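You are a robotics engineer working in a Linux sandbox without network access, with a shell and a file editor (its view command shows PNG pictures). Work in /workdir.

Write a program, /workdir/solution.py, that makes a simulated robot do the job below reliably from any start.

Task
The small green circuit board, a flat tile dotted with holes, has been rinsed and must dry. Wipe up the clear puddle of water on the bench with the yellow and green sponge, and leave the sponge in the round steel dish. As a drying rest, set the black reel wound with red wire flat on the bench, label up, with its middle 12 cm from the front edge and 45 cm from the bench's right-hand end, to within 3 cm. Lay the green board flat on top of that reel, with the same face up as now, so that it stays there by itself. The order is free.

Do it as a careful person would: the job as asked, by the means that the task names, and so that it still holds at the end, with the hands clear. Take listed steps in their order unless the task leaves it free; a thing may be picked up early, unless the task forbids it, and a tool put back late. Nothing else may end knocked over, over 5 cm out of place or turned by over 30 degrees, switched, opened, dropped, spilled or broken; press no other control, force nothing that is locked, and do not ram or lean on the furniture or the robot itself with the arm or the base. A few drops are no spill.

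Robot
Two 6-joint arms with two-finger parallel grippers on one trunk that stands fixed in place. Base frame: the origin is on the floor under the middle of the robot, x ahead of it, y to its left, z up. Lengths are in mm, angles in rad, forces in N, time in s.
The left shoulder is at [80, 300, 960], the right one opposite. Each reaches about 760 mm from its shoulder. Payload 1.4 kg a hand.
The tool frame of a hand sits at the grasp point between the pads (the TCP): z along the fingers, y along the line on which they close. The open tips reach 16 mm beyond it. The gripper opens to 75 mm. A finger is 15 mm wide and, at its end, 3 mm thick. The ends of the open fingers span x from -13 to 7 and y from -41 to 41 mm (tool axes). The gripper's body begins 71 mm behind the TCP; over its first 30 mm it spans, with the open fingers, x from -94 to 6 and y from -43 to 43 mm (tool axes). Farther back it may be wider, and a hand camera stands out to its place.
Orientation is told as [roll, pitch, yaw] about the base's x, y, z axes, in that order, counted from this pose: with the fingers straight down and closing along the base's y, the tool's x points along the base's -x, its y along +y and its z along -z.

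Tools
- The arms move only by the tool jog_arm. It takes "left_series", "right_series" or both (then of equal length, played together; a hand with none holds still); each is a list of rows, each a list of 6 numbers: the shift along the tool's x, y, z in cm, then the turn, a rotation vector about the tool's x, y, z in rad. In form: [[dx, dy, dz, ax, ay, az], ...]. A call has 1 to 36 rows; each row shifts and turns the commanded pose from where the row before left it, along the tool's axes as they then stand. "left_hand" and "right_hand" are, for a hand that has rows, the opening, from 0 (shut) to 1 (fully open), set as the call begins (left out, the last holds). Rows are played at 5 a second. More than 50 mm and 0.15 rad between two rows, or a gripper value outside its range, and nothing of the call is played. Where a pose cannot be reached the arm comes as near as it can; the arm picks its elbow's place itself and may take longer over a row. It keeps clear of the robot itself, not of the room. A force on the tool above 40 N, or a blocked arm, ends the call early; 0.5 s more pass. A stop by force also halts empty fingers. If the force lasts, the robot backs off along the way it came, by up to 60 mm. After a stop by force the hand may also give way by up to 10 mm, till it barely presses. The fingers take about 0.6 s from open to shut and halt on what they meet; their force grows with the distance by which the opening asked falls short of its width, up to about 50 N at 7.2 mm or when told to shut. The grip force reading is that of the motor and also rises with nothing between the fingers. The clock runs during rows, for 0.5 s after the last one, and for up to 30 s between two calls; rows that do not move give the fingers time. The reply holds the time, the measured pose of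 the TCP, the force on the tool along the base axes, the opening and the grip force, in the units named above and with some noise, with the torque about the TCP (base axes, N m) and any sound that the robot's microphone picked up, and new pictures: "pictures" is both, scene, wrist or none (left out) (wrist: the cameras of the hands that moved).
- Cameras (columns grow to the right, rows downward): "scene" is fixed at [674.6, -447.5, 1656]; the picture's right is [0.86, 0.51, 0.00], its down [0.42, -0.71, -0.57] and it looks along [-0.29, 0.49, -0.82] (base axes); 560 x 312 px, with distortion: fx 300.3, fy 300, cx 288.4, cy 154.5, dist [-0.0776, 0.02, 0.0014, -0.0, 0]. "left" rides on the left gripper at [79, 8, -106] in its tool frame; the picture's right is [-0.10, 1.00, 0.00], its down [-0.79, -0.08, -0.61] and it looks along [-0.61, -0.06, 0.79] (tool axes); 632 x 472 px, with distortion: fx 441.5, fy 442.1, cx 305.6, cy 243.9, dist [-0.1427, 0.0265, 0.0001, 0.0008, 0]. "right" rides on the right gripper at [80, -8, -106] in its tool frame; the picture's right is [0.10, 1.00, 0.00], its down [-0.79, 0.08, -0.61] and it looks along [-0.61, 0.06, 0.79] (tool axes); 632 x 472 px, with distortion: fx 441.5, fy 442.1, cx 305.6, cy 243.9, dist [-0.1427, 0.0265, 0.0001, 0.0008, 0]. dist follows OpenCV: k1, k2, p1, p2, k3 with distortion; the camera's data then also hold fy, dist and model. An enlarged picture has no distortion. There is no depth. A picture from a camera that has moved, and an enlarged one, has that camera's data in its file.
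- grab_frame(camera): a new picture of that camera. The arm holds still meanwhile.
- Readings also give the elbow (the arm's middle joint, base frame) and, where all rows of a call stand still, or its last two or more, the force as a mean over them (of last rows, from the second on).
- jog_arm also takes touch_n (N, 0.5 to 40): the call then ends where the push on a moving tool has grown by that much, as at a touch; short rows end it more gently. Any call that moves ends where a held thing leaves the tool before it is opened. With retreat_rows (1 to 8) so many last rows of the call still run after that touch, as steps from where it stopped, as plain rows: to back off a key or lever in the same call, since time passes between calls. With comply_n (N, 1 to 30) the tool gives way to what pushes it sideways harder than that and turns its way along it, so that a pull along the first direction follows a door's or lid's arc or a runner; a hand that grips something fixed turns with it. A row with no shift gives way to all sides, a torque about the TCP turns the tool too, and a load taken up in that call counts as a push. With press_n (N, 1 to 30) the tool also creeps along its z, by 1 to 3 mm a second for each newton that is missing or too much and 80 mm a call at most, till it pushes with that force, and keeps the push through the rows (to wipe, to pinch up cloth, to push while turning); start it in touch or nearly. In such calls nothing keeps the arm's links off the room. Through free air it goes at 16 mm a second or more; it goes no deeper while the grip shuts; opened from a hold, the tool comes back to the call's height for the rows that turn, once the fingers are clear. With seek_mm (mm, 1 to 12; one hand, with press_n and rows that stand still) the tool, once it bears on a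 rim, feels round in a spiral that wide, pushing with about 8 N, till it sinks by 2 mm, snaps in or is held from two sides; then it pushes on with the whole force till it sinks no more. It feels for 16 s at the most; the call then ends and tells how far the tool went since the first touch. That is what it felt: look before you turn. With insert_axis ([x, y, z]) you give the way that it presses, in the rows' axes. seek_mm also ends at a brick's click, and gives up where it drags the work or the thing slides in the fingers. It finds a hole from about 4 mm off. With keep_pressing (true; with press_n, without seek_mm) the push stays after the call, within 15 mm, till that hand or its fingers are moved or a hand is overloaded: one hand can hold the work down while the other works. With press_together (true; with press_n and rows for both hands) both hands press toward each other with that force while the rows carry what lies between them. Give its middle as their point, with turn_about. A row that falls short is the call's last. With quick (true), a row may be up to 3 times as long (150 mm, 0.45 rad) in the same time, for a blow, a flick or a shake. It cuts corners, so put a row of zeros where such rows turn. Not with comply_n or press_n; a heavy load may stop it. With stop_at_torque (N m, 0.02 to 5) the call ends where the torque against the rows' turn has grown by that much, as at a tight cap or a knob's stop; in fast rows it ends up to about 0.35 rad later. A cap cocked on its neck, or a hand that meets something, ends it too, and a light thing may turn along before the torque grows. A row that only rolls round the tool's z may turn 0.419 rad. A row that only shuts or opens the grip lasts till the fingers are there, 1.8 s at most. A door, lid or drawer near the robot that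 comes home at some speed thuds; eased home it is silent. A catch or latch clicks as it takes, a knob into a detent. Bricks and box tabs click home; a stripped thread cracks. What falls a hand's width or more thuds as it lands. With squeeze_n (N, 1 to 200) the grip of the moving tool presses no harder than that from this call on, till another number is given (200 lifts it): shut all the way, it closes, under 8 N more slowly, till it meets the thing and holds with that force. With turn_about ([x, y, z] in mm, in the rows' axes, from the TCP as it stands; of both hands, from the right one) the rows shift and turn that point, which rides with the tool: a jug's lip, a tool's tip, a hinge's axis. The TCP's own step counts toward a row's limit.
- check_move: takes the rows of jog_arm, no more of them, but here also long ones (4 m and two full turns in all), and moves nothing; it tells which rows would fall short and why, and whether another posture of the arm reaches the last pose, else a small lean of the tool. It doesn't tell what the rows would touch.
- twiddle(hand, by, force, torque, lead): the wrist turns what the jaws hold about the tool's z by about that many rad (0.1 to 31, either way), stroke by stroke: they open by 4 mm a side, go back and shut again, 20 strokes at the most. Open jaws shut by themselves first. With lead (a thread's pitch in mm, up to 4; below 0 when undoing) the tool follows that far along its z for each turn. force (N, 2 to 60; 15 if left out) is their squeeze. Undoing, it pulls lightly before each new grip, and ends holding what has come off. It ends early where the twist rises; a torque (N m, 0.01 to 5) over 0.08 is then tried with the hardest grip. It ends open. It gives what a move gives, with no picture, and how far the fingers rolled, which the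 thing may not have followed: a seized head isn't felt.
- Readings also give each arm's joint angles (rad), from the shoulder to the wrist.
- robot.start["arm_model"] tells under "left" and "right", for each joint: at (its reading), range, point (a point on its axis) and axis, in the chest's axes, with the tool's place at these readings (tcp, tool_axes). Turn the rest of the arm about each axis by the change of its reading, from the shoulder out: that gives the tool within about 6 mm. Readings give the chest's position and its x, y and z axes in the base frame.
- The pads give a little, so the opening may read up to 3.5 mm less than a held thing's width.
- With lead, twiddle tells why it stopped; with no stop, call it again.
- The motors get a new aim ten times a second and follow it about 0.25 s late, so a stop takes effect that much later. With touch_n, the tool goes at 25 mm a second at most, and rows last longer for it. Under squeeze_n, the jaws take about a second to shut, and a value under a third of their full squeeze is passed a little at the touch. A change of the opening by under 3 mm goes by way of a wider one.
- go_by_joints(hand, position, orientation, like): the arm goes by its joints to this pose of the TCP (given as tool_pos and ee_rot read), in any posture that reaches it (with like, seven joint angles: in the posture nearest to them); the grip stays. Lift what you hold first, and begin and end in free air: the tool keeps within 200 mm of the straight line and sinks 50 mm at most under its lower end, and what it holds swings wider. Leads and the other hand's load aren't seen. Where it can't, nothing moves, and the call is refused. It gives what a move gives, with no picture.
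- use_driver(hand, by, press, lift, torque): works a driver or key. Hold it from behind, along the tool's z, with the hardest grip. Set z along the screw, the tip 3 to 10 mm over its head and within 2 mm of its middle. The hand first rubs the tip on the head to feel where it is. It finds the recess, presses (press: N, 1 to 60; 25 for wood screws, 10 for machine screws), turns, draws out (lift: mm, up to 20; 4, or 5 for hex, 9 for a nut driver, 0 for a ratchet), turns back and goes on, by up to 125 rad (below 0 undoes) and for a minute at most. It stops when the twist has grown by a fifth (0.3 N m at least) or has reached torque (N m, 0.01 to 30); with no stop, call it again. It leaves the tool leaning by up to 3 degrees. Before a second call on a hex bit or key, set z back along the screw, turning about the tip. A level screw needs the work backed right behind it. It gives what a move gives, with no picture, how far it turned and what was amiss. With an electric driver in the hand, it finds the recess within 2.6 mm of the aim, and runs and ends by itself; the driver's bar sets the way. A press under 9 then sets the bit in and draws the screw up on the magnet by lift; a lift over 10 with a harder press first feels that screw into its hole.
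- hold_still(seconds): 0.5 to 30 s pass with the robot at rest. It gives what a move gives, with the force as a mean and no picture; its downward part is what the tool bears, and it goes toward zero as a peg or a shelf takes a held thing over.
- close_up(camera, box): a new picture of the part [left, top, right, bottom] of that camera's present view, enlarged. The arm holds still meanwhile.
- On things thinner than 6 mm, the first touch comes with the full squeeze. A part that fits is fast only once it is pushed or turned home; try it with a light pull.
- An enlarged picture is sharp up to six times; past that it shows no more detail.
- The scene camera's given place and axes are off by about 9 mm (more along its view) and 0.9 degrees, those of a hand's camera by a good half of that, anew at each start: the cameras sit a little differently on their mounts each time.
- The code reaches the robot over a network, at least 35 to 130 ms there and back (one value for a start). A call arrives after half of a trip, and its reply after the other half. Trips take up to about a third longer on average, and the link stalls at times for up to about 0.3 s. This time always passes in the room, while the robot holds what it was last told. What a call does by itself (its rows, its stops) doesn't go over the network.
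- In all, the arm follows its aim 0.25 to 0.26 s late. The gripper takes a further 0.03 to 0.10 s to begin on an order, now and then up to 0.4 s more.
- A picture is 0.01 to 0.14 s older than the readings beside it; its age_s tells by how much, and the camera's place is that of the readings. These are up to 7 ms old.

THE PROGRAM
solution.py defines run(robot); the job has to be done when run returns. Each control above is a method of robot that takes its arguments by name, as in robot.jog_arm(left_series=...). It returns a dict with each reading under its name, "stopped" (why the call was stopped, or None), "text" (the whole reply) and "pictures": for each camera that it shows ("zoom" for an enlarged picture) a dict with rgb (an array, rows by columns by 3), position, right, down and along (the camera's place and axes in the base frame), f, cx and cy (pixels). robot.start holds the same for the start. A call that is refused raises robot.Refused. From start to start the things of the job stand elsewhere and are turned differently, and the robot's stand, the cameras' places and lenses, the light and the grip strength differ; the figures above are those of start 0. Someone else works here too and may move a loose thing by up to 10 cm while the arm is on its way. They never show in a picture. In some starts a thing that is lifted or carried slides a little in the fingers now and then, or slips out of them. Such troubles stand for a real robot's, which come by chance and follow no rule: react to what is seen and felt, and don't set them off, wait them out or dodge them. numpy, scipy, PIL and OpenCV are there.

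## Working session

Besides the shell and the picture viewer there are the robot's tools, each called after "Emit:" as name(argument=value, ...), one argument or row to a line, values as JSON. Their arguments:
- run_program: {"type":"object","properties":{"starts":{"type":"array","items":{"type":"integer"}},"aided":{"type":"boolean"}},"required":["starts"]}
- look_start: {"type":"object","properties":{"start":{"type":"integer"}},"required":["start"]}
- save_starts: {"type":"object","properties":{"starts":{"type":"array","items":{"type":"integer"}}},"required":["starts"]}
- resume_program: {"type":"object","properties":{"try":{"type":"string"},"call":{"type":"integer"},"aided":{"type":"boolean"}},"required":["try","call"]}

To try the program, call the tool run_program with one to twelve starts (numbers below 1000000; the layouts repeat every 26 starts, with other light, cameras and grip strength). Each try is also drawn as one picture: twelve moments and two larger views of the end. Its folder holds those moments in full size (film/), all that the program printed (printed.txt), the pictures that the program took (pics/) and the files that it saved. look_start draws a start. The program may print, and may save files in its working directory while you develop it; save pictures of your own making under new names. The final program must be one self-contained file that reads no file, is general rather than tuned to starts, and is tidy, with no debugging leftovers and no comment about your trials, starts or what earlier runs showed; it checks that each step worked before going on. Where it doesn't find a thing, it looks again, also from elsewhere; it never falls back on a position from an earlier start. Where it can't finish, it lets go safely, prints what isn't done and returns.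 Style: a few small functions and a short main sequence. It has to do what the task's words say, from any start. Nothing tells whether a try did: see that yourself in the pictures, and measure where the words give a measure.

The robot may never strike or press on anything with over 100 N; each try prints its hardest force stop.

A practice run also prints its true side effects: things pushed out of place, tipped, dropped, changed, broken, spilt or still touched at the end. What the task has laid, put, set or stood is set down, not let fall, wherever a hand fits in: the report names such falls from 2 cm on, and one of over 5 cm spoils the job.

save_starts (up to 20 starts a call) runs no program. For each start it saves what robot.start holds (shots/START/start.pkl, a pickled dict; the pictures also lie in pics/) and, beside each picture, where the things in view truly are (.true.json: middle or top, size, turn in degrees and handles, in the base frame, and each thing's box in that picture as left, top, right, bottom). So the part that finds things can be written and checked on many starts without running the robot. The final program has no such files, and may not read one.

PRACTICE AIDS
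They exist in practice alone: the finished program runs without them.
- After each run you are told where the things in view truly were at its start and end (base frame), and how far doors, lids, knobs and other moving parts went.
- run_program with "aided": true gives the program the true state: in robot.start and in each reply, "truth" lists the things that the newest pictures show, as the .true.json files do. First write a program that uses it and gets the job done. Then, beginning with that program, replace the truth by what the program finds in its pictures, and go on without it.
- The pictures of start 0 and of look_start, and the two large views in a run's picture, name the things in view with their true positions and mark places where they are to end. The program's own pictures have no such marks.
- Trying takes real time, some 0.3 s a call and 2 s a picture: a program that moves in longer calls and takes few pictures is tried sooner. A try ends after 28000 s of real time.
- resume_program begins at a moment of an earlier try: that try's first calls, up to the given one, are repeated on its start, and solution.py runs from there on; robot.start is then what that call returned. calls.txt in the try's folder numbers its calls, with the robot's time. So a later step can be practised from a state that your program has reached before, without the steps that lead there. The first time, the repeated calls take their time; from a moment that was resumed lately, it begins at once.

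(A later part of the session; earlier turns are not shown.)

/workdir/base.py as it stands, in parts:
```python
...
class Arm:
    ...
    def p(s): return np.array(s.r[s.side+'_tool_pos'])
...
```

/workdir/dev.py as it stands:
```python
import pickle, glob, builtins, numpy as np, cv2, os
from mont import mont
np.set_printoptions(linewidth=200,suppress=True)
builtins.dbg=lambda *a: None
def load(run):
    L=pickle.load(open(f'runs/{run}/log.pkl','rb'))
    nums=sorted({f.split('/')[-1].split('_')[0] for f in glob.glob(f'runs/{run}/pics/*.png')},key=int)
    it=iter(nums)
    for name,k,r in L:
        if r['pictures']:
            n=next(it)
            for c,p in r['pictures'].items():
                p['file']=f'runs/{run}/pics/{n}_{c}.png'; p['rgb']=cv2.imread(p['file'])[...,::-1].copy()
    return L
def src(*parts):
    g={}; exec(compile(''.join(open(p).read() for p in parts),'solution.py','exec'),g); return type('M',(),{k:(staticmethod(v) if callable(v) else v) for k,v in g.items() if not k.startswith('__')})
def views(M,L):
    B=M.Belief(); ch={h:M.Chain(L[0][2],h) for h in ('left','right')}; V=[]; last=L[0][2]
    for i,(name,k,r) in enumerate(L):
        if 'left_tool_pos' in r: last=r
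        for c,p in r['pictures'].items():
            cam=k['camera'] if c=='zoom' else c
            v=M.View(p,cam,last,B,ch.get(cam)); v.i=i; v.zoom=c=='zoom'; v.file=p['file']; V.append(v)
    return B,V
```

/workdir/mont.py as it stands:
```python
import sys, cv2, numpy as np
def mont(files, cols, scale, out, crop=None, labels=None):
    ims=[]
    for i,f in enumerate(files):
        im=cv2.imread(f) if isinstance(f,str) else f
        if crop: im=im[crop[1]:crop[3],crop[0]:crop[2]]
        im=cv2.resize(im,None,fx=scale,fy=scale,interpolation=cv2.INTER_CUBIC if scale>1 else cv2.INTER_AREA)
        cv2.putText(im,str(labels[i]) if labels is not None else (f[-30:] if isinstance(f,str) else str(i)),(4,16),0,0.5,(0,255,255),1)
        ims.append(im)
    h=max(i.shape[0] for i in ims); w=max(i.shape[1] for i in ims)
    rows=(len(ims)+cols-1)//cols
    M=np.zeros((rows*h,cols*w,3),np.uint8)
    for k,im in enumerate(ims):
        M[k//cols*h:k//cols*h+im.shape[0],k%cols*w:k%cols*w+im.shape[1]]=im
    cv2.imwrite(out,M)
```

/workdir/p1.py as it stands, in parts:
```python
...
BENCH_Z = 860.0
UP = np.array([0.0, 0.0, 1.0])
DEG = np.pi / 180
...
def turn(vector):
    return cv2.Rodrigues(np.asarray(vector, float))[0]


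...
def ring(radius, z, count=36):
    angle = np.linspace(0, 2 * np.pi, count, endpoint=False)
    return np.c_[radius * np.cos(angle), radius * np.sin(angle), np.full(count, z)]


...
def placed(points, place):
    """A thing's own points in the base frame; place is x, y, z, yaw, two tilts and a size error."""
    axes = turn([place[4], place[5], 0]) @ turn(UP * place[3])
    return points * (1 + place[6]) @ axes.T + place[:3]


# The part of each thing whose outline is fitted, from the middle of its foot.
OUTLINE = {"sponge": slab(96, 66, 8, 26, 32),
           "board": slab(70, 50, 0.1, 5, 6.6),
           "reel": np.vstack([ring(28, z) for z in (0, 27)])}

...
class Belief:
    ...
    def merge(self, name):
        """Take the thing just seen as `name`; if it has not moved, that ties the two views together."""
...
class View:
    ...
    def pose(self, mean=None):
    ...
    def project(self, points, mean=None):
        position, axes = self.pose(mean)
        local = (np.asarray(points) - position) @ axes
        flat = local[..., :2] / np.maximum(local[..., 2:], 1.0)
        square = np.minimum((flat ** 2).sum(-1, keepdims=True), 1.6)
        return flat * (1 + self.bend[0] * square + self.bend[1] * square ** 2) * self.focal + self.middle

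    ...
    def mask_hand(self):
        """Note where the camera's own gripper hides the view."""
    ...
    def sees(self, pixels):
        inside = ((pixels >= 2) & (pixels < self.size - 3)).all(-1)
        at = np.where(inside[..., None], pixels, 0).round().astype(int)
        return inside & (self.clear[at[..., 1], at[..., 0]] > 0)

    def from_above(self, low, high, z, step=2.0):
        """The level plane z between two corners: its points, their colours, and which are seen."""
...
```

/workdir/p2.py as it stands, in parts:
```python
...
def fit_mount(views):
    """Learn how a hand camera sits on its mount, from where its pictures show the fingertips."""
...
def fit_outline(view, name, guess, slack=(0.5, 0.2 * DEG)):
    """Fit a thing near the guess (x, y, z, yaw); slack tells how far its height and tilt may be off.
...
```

View /workdir/v/a.png

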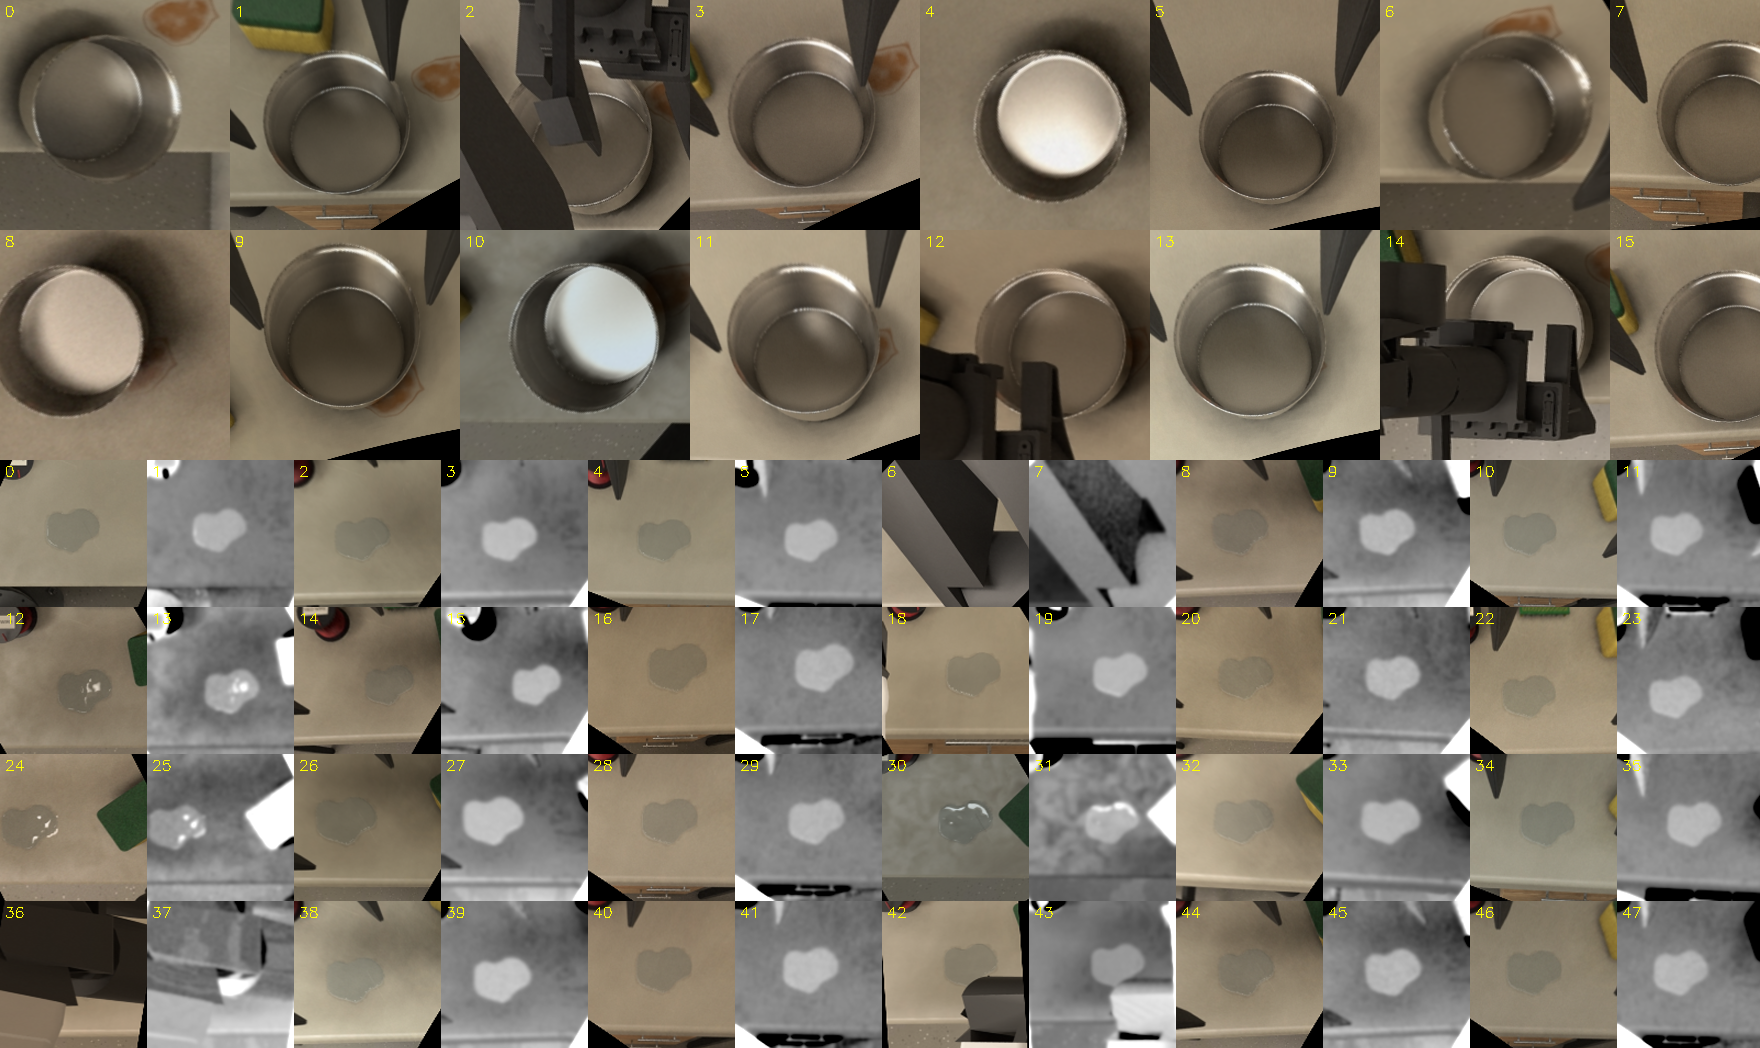

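```bash
cd /workdir; cat >> p2.py <<'E'


def inside(name, points, place, grow=0.0):
    """Which points lie over the thing's footprint, made larger by `grow`."""
    local = (points[..., :2] - place[:2]) @ turn(UP * place[3])[:2, :2]
    if name in ("reel", "dish"):
        return np.linalg.norm(local, axis=-1) < SIZE[name][0] / 2 + grow
    return (np.abs(local) < np.array(SIZE[name][:2]) / 2 + grow).all(-1)


def search(view, name, low, high, z):
    """The likeliest few places (x, y, z, yaw) of a thing between two corners, by its colour and shape."""
    points, rgb, seen = view.from_above(low, high, z + SIZE[name][2])
    if seen.sum() < 400:
        return []
    tone = np.log(cv2.GaussianBlur(rgb, (0, 0), 1) + 3)
    tone = -0.3 * tone[..., 1] if name == "reel" else tone[..., 1] - tone[..., 0]
    like = np.where(seen, np.clip((tone - np.median(tone[seen]) - 0.05) / 0.15, 0, 1), 0.4).astype(np.float32)
    grid = np.dstack(np.mgrid[-70:71:2, -70:71:2])
    yaws, scores = [0] if name == "reel" else np.arange(0, np.pi, 12 * DEG), []
    for yaw in yaws:
        core, near, far = (inside(name, grid, np.array([0, 0, 0, yaw]), grow) for grow in (-3, 4, 14))
        kernel = core / core.sum() - (far & ~near) / (far & ~near).sum()
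        scores.append(cv2.filter2D(like, -1, kernel.astype(np.float32)))
    best = np.max(scores, 0)
    peaks = np.argwhere((best == cv2.dilate(best, np.ones((25, 25)))) & (best > 0.3))
    peaks = sorted(map(tuple, peaks), key=lambda peak: -best[peak])[:3]
    return [np.r_[points[peak][:2], z, yaws[np.argmax([score[peak] for score in scores])]] for peak in peaks]


def shows_red(view, place):
    """Whether there is red wire on what was fitted as the reel."""
    mask = np.zeros_like(view.clear)
    cv2.fillConvexPoly(mask, cv2.convexHull(view.project(placed(OUTLINE["reel"], place)).astype(np.int32)), 1)
    red, green, blue = view.rgb[(mask & view.clear) > 0].T
    return np.mean((red > 1.6 * green + 8) & (blue > 0.6 * green)) > 0.004


def find_thing(view, name, guesses, slack=(0.5, 0.2 * DEG)):
    """Mean and covariance after the first guess that fits, or None."""
    for guess in guesses:
        share, mean, cov = fit_outline(view, name, guess, slack)
        if share > 0.78 and (name != "reel" or shows_red(view, mean[view.belief.at["seen"]])):
            return mean, cov
    return None


def find_dish(views, low, high):
    """The middle of the dish, by the circle of its rim, or None."""
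    grid = np.mgrid[-80:80.1:1.25, -80:80.1:1.25]
    rim = np.exp(-0.5 * ((np.hypot(*grid) - 73.5) / 1.5) ** 2)
    rim, angle = rim / rim.sum(), 2 * np.arctan2(grid[1], grid[0])
    scores = []
    for view in views:
        points, rgb, seen = view.from_above(low, high, BENCH_Z + SIZE["dish"][2], 1.25)
        tone = np.log(rgb.mean(2) + 10)
        dx, dy = np.gradient(tone)
        xx, yy, xy = (cv2.GaussianBlur(part, (0, 0), 1.0) for part in (dx * dx, dy * dy, dx * dy))
        weight = seen / (xx + yy + 0.02 ** 2)
        scores.append(cv2.filter2D((xx - yy) * weight, -1, rim * np.cos(angle), borderType=cv2.BORDER_CONSTANT)
                      + cv2.filter2D(2 * xy * weight, -1, rim * np.sin(angle), borderType=cv2.BORDER_CONSTANT))
    score = np.max(scores, 0)
    peak = np.unravel_index(score.argmax(), score.shape)
    dbg("dish", points[peak], [round(float(s[peak]), 2) for s in scores], "second", score[~inside("dish", points, np.r_[points[peak], 0], -45)].max().round(2))
    return np.r_[points[peak][:2], BENCH_Z, 0] if score[peak] > 0.3 else None


def find_water(view, low, high, things, least):
    """Points of the bench between two corners that are tinted by water, in patches of `least` mm2 or more."""
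    points, rgb, seen = view.from_above(low, high, BENCH_Z, 1.5)
    camera = view.pose()[0]
    for name, place in things.items():
        for height in np.linspace(0, SIZE[name][2], 4):
            seen &= ~inside(name, points + (camera - points) * height / (camera[2] - BENCH_Z), place, 6)
    if seen.sum() < 500:
        return []
    tone = np.log(cv2.GaussianBlur(rgb, (0, 0), 1.2) + 1)
    tone -= np.median(tone[seen], 0)
    blue, green = tone[..., 2] - tone[..., 0], tone[..., 1] - tone[..., 0]
    other = ~seen | (tone[..., 1] < -0.45) | (green > 0.14) | (blue < -0.12)
    wet = (blue > 0.035) & (cv2.dilate(other.astype(np.uint8), np.ones((5, 5))) == 0)
    wet = cv2.morphologyEx(wet.astype(np.uint8), cv2.MORPH_OPEN, np.ones((3, 3)))
    count, labels, stats, _ = cv2.connectedComponentsWithStats(wet)
    patches = []
    for label in range(1, count):
        patch = labels == label
        border = (cv2.dilate(patch.astype(np.uint8), np.ones((11, 11))) > 0) & ~patch
        step = np.median(blue[patch]) - np.median(blue[border])
        if stats[label, 4] * 1.5 ** 2 >= least:
            dbg("water", points[patch].mean(0).round(), stats[label, 4] * 2.25, "step %.3f other %.2f" % (step, other[border].mean()))
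            if step > 0.03 and other[border].mean() < 0.25:
                patches.append(points[patch])
    return sorted(patches, key=len, reverse=True)


def find_bench_side(views, low, high, z, axis):
    """Offset and slope of the bench's side across which `axis` (0 for x, 1 for y) leads onto it, or None."""
    found = []
    for view in views:
        points, rgb, seen = view.from_above(low, high, z)
        rise = gaussian_filter1d(np.log(rgb[..., 2] + 10), 1.2, axis=axis, order=1)
        rise *= cv2.erode(seen.astype(np.uint8), np.ones((7, 7)))
        found.append(points[(rise > 0.03) & (rise >= np.roll(rise, 1, axis)) & (rise >= np.roll(rise, -1, axis))])
    across, along = np.vstack(found)[:, [axis, 1 - axis]].T
    lines = [(offset, slope) for slope in np.arange(-0.06, 0.061, 0.005) for offset in np.arange(low[axis], high[axis])]
    votes = [np.sum(np.abs(across - offset - slope * along) < 2.5) for offset, slope in lines]
    offset, slope = lines[np.argmax(votes)]
    near = np.abs(across - offset - slope * along) < 3.5
    dbg("side", axis, offset, slope, max(votes), len(across), np.ptp(along[near]))
    return np.polyfit(along[near], across[near], 1)[::-1] if max(votes) > 20 else None
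E
python3 - <<'E'
s=open('/workdir/p1.py').read()
s=s.replace('''# The part of each thing''','''SIZE = {"sponge": (96, 66, 32), "board": (70, 50, 6.6), "reel": (56, 56, 27), "dish": (150, 150, 42)}
# The part of each thing''')
s=s.replace("ring(28, z)","ring(27.9, z)")
open('/workdir/p1.py','w').write(s)
E
cat > t3.py <<'E'
from dev import *
import sys,time
M=src('p1.py','p2.py')
NM={'sponge':'sponge','board':'green practice board','reel':'red wire reel','dish':'steel parts dish'}
for st in map(int,sys.argv[1:]):
    L=load(f'005_start{st}'); B,V=views(M,L)
    T={t['name']:t for t in L[0][2]['truth']}; G={n:np.array(T[NM[n]]['centre'][:2]) for n in NM}
    builtins.dbg=lambda *a:None
    print('==',st,[M.fit_mount([v for v in V if v.camera==h and not v.zoom][:4]) for h in ('left','right')])
    o=[]
    for v in V:
        v.mask_hand()
        if v.i<5: continue
        for n in ('board','sponge','reel'):
            r=M.find_thing(v,n,M.search(v,n,(280,-400),(750,400),860))
            vis=v.sees(v.project(M.placed(M.OUTLINE[n],np.r_[B[n][:2] if B[n][2] else G[n],860,B[n][3],0,0,0]))).mean()
            if r:
                B.mean,B.cov=r; B.merge(n); e=np.linalg.norm(B[n][:2]-G[n]); o.append(f'{v.i}{n[0]}{e:.0f}')
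            elif vis>0.9: o.append(f'{v.i}{n[0]}MISS')
    print(' '.join(o))
    print({n:(B[n][:2]-G[n]).round(1) for n in ('board','sponge','reel')})
    builtins.dbg=lambda *a:print('   ',*a)
    d=None
    for i in (6,11,18):
        v=[v for v in V if v.i==i][0]; x=M.find_dish([v],(280,-420),(750,100)); d=x if i==11 else d
    print('   true dish',G['dish'])
    th={n:B[n] for n in ('board','sponge','reel')}; th['dish']=d
    builtins.dbg=lambda *a:None
    f=M.find_bench_side([v for v in V if v.i in (4,11,15,18) and v.chain],(230,-340),(480,300),830,0)
    e=M.find_bench_side([v for v in V if v.i in (4,) and v.chain],(f[0]+15,-560),(f[0]+150,-280),857,1)
    print('front',(f[0]-(G['board'][0]-220)).round(1),f[1].round(3),'end',(e[0]+e[1]*(f[0]+60)-(G['board'][1]-510)).round(1),e[1].round(3))
    for i in (15,18):
        v=[v for v in V if v.i==i][0]; w=M.find_water(v,(f[0]+10,-350),(f[0]+300,400),th,100)
        print('   water',[(p.mean(0)[:2]-G['board']).round().tolist()+[len(p)*2.25] for p in w])
E
time (python3 t3.py 2 5 9 12 > o1 & python3 t3.py 21 22 26 31 > o2; wait); cat o1 o2
```

```text
== 2 [True, True]
5b6 5s11 5r6 6s8 7s6 8r3 9b6 9r4 10b6 11s5 12b6 12s4 12rMISS 13b4 13s3 14b4 15rMISS 16b5 16s2 18b4 19b6 19s4 19r3 20b4 21b3 21rMISS 22rMISS
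{'board': array([3. , 1.6]), 'sponge': array([ 4.5, -0.5]), 'reel': array([1.1, 2.1])}
    dish [ 463.75 -111.25  902.  ] [0.7] second 0.57
    dish [ 460.  -112.5  902. ] [0.8] second 0.42
    dish [422.5  -66.25 902.  ] [0.25] second 0.2
   true dish [ 460. -112.]
front -0.9 0.003 end -2.2 0.011
   water [[-137.0, 34.0, 3334.5]]
   water [[-139.0, 30.0, 3177.0]]
== 5 [True, True]
5bMISS 5sMISS 5rMISS 6sMISS 7sMISS 8rMISS 9bMISS 12b8 12s4 13b5 13s4 14b6 15s5 15rMISS 16s5 18b4 18s3 19b5 19s4 20b5 21b3 21s2 21r3 22s2 22r3
{'board': array([3.1, 1.2]), 'sponge': array([1.7, 0.4]), 'reel': array([2.3, 1.4])}
    dish [ 356.25 -227.5   902.  ] [0.36] second 0.34
    dish [ 377.5  -193.75  902.  ] [0.75] second 0.39
    dish [ 375.  -137.5  902. ] [0.24] second 0.23
   true dish [ 377. -190.]
front 6.8 -0.002 end -5.1 -0.039
   water [[-137.0, 33.0, 3107.25]]
   water [[-137.0, 32.0, 3201.75]]
== 9 [True, True]
5b16 5s20 5rMISS 6b20 6s21 7b17 7s20 8rMISS 9b17 10b16 10s17 10rMISS 11b4 11s4 12b3 12s3 13b2 13s1 13rMISS 14b2 15b2 15s2 15rMISS 16bMISS 16s2 18b3 18s3 19b4 19s4 20b4 21b124 21r2 22s3 22r1
{'board': array([ -60. , -109.3]), 'sponge': array([ 2.2, -1.6]), 'reel': array([0.8, 0.2])}
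    dish [ 447.5  -253.75  902.  ] [0.84] second 0.65
    dish [ 450.   -248.75  902.  ] [0.82] second 0.4
    dish [657.5   66.25 902.  ] [0.29] second 0.19
   true dish [ 448. -247.]
front 0.1 0.002 end -3.9 -0.027
   water [[-139.0, 30.0, 3186.0]]
   water [[-138.0, 30.0, 3262.5]]
== 12 [True, False]
5b20 5s17 5r13 6bMISS 6s12 6rMISS 7bMISS 7s8 8r8 9b9 9r8 10r9 11b8 12b1 12s2 13b1 13s2 14b2 15s3 15rMISS 16s2 16rMISS 18b2 18s2 18rMISS 19b3 19s3 20b3 21rMISS 22b1 22r2
{'board': array([1.1, 0.4]), 'sponge': array([ 2.5, -1.3]), 'reel': array([-0.9,  1.6])}
    dish [ 402.5 -292.5  902. ] [0.73] second 0.56
    dish [ 408.75 -291.25  902.  ] [0.78] second 0.33
    dish [515.   -43.75 902.  ] [0.38] second 0.23
   true dish [ 406. -290.]
front -1.3 -0.01 end -3.4 0.024
   water [[-140.0, 30.0, 3109.5], [72.0, 333.0, 272.25], [67.0, 356.0, 132.75]]
   water [[-141.0, 30.0, 3336.75]]
== 21 [True, True]
5bMISS 5s40 5rMISS 6s42 7s32 8rMISS 9bMISS 9s32 10b32 10s28 11b11 11s9 12b11 12s9 13b11 14b12 15rMISS 16b12 16s9 18b8 19b8 19s6 20b7 21b8 21rMISS 22r6
{'board': array([5.7, 5.4]), 'sponge': array([5.2, 2. ]), 'reel': array([3., 5.])}
    dish [ 487.5 -237.5  902. ] [0.85] second 0.58
    dish [ 488.75 -231.25  902.  ] [0.8] second 0.41
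    dish [361.25 -26.25 902.  ] [0.25] second 0.18
   true dish [ 484. -234.]
front 3.8 0.005 end 1.7 -0.011
   water [[-136.0, 35.0, 3249.0]]
   water [[-136.0, 34.0, 3298.5]]
== 22 [True, True]
5b13 5s22 5rMISS 6b23 6s23 7s24 8rMISS 9b22 10s22 11b17 11s13 12b12 12s11 13b12 13s11 14bMISS 14s11 15b13 15s11 15rMISS 16b14 16s12 18b10 19b10 19s8 19r8 20b9 21b8 21rMISS 22r7
{'board': array([8.2, 0.9]), 'sponge': array([ 7.1, -1.9]), 'reel': array([7.1, 0.3])}
    dish [ 518.75 -173.75  902.  ] [0.87] second 0.66
    dish [ 520.   -171.25  902.  ] [0.84] second 0.38
    dish [453.75  35.   902.  ] [0.22] second 0.19
   true dish [ 515. -171.]
front 4.8 0.005 end -1.5 -0.001
   water [[-132.0, 34.0, 3109.5]]
   water [[-133.0, 30.0, 3224.25]]
== 26 [True, True]
5bMISS 5sMISS 5rMISS 6sMISS 7sMISS 8rMISS 9bMISS 11b12 11s7 12b8 12s8 13b9 13s8 14b10 15s8 15rMISS 16s10 18b6 18s5 19b6 19s5 19r5 20b6 21b6 21rMISS 22rMISS
{'board': array([5.4, 2. ]), 'sponge': array([5.2, 0.2]), 'reel': array([4. , 3.5])}
    dish [ 446.25 -256.25  902.  ] [0.65] second 0.47
    dish [ 450.   -238.75  902.  ] [0.82] second 0.38
    dish [481.25 -13.75 902.  ] [0.25] second 0.22
   true dish [ 446. -239.]
front 3.2 0.019 end -2.2 -0.042
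   water [[-136.0, 34.0, 3312.0]]
   water [[-135.0, 33.0, 3323.25]]
== 31 [True, True]
5b8 5sMISS 5rMISS 6sMISS 7b7 7sMISS 8rMISS 9b18 12b7 12s6 13b7 13s6 14b8 15s7 15rMISS 16b8 16s6 18b6 18s4 19b5 19s4 20b5 21b5 21r6 22s2 22r4
{'board': array([2.4, 4.4]), 'sponge': array([1.3, 1.6]), 'reel': array([2. , 3.8])}
    dish [ 381.25 -193.75  902.  ] [0.47] second 0.46
    dish [ 371.25 -195.    902.  ] [0.72] second 0.3
    dish [530.   27.5 902. ] [0.22] second 0.2
   true dish [ 377. -190.]
front 1.2 0.013 end -0.7 -0.023
   water [[-138.0, 36.0, 3078.0]]
   water [[-138.0, 35.0, 3258.0]]
real	3m58.568s
user	7m32.537s
sys	0m11.452s
```

```bash
cd /workdir && ls && cat p1.py
```

```text
an1.py
an2.py
an3.py
base.py
cal.pkl
dev.py
exp1.py
exp2.py
feas.py
kin.py
mont.py
o1
o2
p1.py
p2.py
pics
rec.py
runs
shots
solution.py
start0
t1.py
t2.py
t3.py
tips.py
top.py
v
"""Wipe up the puddle, leave the sponge in the dish, set the reel in its place and lay the board on it.

Lengths are in mm and angles in rad. A pose is a pair (position, axes) in the base frame.
The arms and cameras are not quite where they are read, so every outline that is fitted in a
picture updates one Gaussian belief about those errors and about the places of the things.
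"""
import cv2
import numpy as np
from scipy.ndimage import gaussian_filter1d, map_coordinates

BENCH_Z = 860.0
UP = np.array([0.0, 0.0, 1.0])
DEG = np.pi / 180
OPEN = 75.0
TIP = np.array([4.5, 39.3, 15.0])


# ---------------------------------------------------------------- geometry

def turn(vector):
    return cv2.Rodrigues(np.asarray(vector, float))[0]


def turn_vector(axes):
    return cv2.Rodrigues(axes)[0].ravel()


def tool_axes(yaw, lean, roll=0.0):
    """Fingers that point down, leaning by `lean` toward the heading `yaw`."""
    return turn(UP * yaw) @ turn([0, -lean, 0]) @ turn([roll, 0, 0]) @ np.diag([-1.0, 1.0, -1.0])


def ring(radius, z, count=36):
    angle = np.linspace(0, 2 * np.pi, count, endpoint=False)
    return np.c_[radius * np.cos(angle), radius * np.sin(angle), np.full(count, z)]


def slab(length, width, corner, low, high):
    """Points round a box with rounded upright edges."""
    points = np.vstack([ring(corner, z, 16) @ turn(UP * np.pi / 16) for z in (low, high)])
    return points + np.sign(points) * [length / 2 - corner, width / 2 - corner, 0]


def placed(points, place):
    """A thing's own points in the base frame; place is x, y, z, yaw, two tilts and a size error."""
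    axes = turn([place[4], place[5], 0]) @ turn(UP * place[3])
    return points * (1 + place[6]) @ axes.T + place[:3]


SIZE = {"sponge": (96, 66, 32), "board": (70, 50, 6.6), "reel": (56, 56, 27), "dish": (150, 150, 42)}
# The part of each thing whose outline is fitted, from the middle of its foot.
OUTLINE = {"sponge": slab(96, 66, 8, 26, 32),
           "board": slab(70, 50, 0.1, 5, 6.6),
           "reel": np.vstack([ring(27.9, z) for z in (0, 27)])}


# ---------------------------------------------------------------- belief

class Belief:
    """Mean and covariance of the cameras' and arms' errors and of the things' places."""

    ARM = np.r_[np.array([0.5, 0.5, 0.5, 3, 3, 3]) * DEG, 6, 6, 6, 5, 5, 7, np.full(3, 0.4 * DEG)]
    SPREAD = {"scene": np.r_[9, 9, 18, np.full(3, 0.9 * DEG)], "left": ARM, "right": ARM,
              "sponge": np.full(4, 1e3), "board": np.full(4, 1e3), "reel": np.full(4, 1e3), "seen": np.ones(7)}

    def __init__(self):
        spread = np.concatenate(list(self.SPREAD.values()))
        ends = np.cumsum([len(part) for part in self.SPREAD.values()])
        self.at = dict(zip(self.SPREAD, np.split(np.arange(len(spread)), ends[:-1])))
        self.mean, self.cov = np.zeros(len(spread)), np.diag(spread ** 2)

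    def __getitem__(self, name):
        return self.mean[self.at[name]]

    def restarted(self, name, value, spread):
        """Mean and covariance with one part known anew and apart from the rest."""
        mean, cov, at = self.mean.copy(), self.cov.copy(), self.at[name]
        cov[at, :] = cov[:, at] = 0
        mean[at], cov[at, at] = value, np.square(spread)
        return mean, cov

    def merge(self, name):
        """Take the thing just seen as `name`; if it has not moved, that ties the two views together."""
        old, new = self.at[name], self.at["seen"][:4]
        self.mean[old[3]] += np.round((self.mean[new[3]] - self.mean[old[3]]) / np.pi) * np.pi
        rows = np.zeros((4, len(self.mean)))
        rows[range(4), new], rows[range(4), old] = 1, -1
        rows = rows[:2] if name == "reel" else rows[[0, 1, 3]]
        noise = np.diag(np.square([1.5, 1.5, 0.5 * DEG][:len(rows)]))
        gap, spread = rows @ self.mean, rows @ self.cov @ rows.T + noise
        if gap @ np.linalg.solve(spread, gap) < 14:
            gain = self.cov @ rows.T @ np.linalg.inv(spread)
            self.mean, self.cov = self.mean - gain @ gap, self.cov - gain @ rows @ self.cov
        self.mean[old] = self.mean[new]
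        self.cov[old, :] = self.cov[new, :]
        self.cov[:, old] = self.cov[:, new]


def kalman_step(prior, cov, now, free, misfit, noise):
    """One round of an iterated Kalman update; misfit(mean) hangs on the entries `free` only."""
    error = misfit(now)
    slope = np.zeros((len(error), len(now)))
    for i in free:
        slope[:, i] = (misfit(now + 1e-5 * (np.arange(len(now)) == i)) - error) / 1e-5
    gain = np.linalg.solve(slope @ cov @ slope.T + np.diag(noise ** 2), slope @ cov).T
    cov = cov - gain @ slope @ cov
    return prior - gain @ (error + slope @ (prior - now)), (cov + cov.T) / 2


# ---------------------------------------------------------------- arm model

class Chain:
    """An arm's six joints, as robot.start tells them."""

    def __init__(self, start, side):
        model, chest = start["arm_model"][side], np.array(start["chest position"])
        self.used = [i for i, (low, high) in enumerate(model["range"]) if high > low]
        self.start, self.range, self.points, self.axes = (
            np.array(model[key])[self.used] for key in ("at", "range", "point", "axis"))
        self.range[2, 0] = 0.25  # keeps the elbow bent
        self.points = self.points + chest
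        self.tcp, self.tool = model["tcp"] + chest, turn(turn_vector(np.array(model["tool_axes"]).T))

    def forward(self, joints):
        """The tool's pose and its Jacobian."""
        axes, shift, pivots, spins = np.eye(3), np.zeros(3), [], []
        for point, axis, angle in zip(self.points, self.axes, joints - self.start):
            pivots.append(axes @ point + shift)
            spins.append(axes @ axis)
            axes = axes @ turn(axis * angle)
            shift = pivots[-1] - axes @ point
        tcp = axes @ self.tcp + shift
        return tcp, axes @ self.tool, np.vstack([np.cross(spins, tcp - pivots).T, np.transpose(spins)])

    def offset(self, errors):
        """The tool's shift that is not due to the joints' errors."""
        return errors[6:9] + self.tcp - self.forward(self.start + errors[:6])[0]

    def true_pose(self, pose, joints, errors):
        read, true = self.forward(joints), self.forward(joints + errors[:6])
        return pose[0] + true[0] - read[0] + self.offset(errors), true[1] @ read[1].T @ pose[1]

    def inverse(self, pose, joints, errors, margin=0.02):
        """Joint readings that bring the true tool nearest to the pose, and how far it falls short."""
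        target, weight = pose[0] - self.offset(errors), np.repeat([1.0, 100.0], 3)
        for _ in range(25):
            tcp, axes, jacobian = self.forward(joints + errors[:6])
            gap = np.r_[target - tcp, turn_vector(pose[1] @ axes.T)] * weight
            if np.linalg.norm(gap) < 0.05:
                break
            jacobian = jacobian * weight[:, None]
            for _ in range(2):
                step = jacobian.T @ np.linalg.solve(jacobian @ jacobian.T + 60 * np.eye(6), gap)
                step *= min(1, 0.4 / (np.abs(step).max() + 1e-9))
                moved = np.clip(joints + step, self.range[:, 0] + margin, self.range[:, 1] - margin)
                jacobian = jacobian * (np.abs(moved - joints) > 1e-9)
            joints = np.clip(joints + step, self.range[:, 0] + margin, self.range[:, 1] - margin)
        return joints, np.linalg.norm(gap)


def read_pose(reply, side):
    roll, pitch, yaw = reply[side + "_ee_rot"]
    return np.array(reply[side + "_tool_pos"]), tool_axes(yaw, -pitch, roll)


# ---------------------------------------------------------------- pictures

class View:
    """A picture that knows, by the belief, where it was truly taken from."""

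    def __init__(self, picture, camera, reply, belief, chain=None):
        self.camera, self.belief, self.chain = camera, belief, chain
        self.rgb = picture["rgb"].astype(np.float32)
        self.size = np.array(self.rgb.shape[1::-1])
        self.focal = np.array([picture["f"], picture.get("fy", picture["f"])])
        self.middle = np.array([picture["cx"], picture["cy"]])
        self.bend = picture.get("dist", np.zeros(2))[:2]
        axes = np.transpose([picture["right"], picture["down"], picture["along"]])
        self.given = np.array(picture["position"]), turn(turn_vector(axes))
        self.clear = np.ones(self.rgb.shape[:2], np.uint8)
        if chain:
            self.read, self.opening = read_pose(reply, camera), reply[camera + "_gripper_width"]
            self.joints = np.array(reply[camera + "_joint angles"])[chain.used]

    def tool(self, mean=None):
        mean = self.belief.mean if mean is None else mean
        return self.chain.true_pose(self.read, self.joints, mean[self.belief.at[self.camera]])

    def pose(self, mean=None):
        mean = self.belief.mean if mean is None else mean
        position, axes = self.given
        if self.chain:
            tcp, tool = self.tool(mean)
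            change = tool @ self.read[1].T
            position, axes = tcp + change @ (position - self.read[0]), change @ axes
        error = mean[self.belief.at[self.camera]][-6:]
        return position + axes @ error[:3], axes @ turn(error[3:])

    def project(self, points, mean=None):
        position, axes = self.pose(mean)
        local = (np.asarray(points) - position) @ axes
        flat = local[..., :2] / np.maximum(local[..., 2:], 1.0)
        square = np.minimum((flat ** 2).sum(-1, keepdims=True), 1.6)
        return flat * (1 + self.bend[0] * square + self.bend[1] * square ** 2) * self.focal + self.middle

    def scale(self, point):
        """Pixels per mm at a point."""
        return self.focal[0] / np.linalg.norm(point - self.pose()[0])

    def mask_hand(self):
        """Note where the camera's own gripper hides the view."""
        self.clear[:] = 1
        if self.chain:
            tcp, axes = self.tool()
            parts = [(FINGER + [0, self.opening / 2, 0]) * [1, side, 1] for side in (1, -1)] + [PALM]
            for part in parts:
                corners = self.project(part @ axes.T + tcp).astype(np.int32)
                cv2.fillConvexPoly(self.clear, cv2.convexHull(corners), 0)

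    def sees(self, pixels):
        inside = ((pixels >= 2) & (pixels < self.size - 3)).all(-1)
        at = np.where(inside[..., None], pixels, 0).round().astype(int)
        return inside & (self.clear[at[..., 1], at[..., 0]] > 0)

    def from_above(self, low, high, z, step=2.0):
        """The level plane z between two corners: its points, their colours, and which are seen."""
        x, y = np.meshgrid(*(np.arange(a, b, step) for a, b in zip(low, high)), indexing="ij")
        points = np.dstack([x, y, np.full_like(x, z)])
        pixels = self.project(points).astype(np.float32)
        smooth = cv2.GaussianBlur(self.rgb, (0, 0), max(0.5, 0.3 * step * self.scale(points.mean((0, 1)))))
        return points, cv2.remap(smooth, pixels[..., 0], pixels[..., 1], cv2.INTER_LINEAR), self.sees(pixels)


FINGER = np.array([[6, -1, 18], [6, 4.5, 18], [-14, -1, 16], [-75, -1, -71], [7, 30, -62], [7, 11, -8], [7, -1, -62]])
PALM = np.array([[x, y, -71] for x in (-100, 10) for y in (-70, 70)] + [[10, y, -90] for y in (-70, 70)])
```

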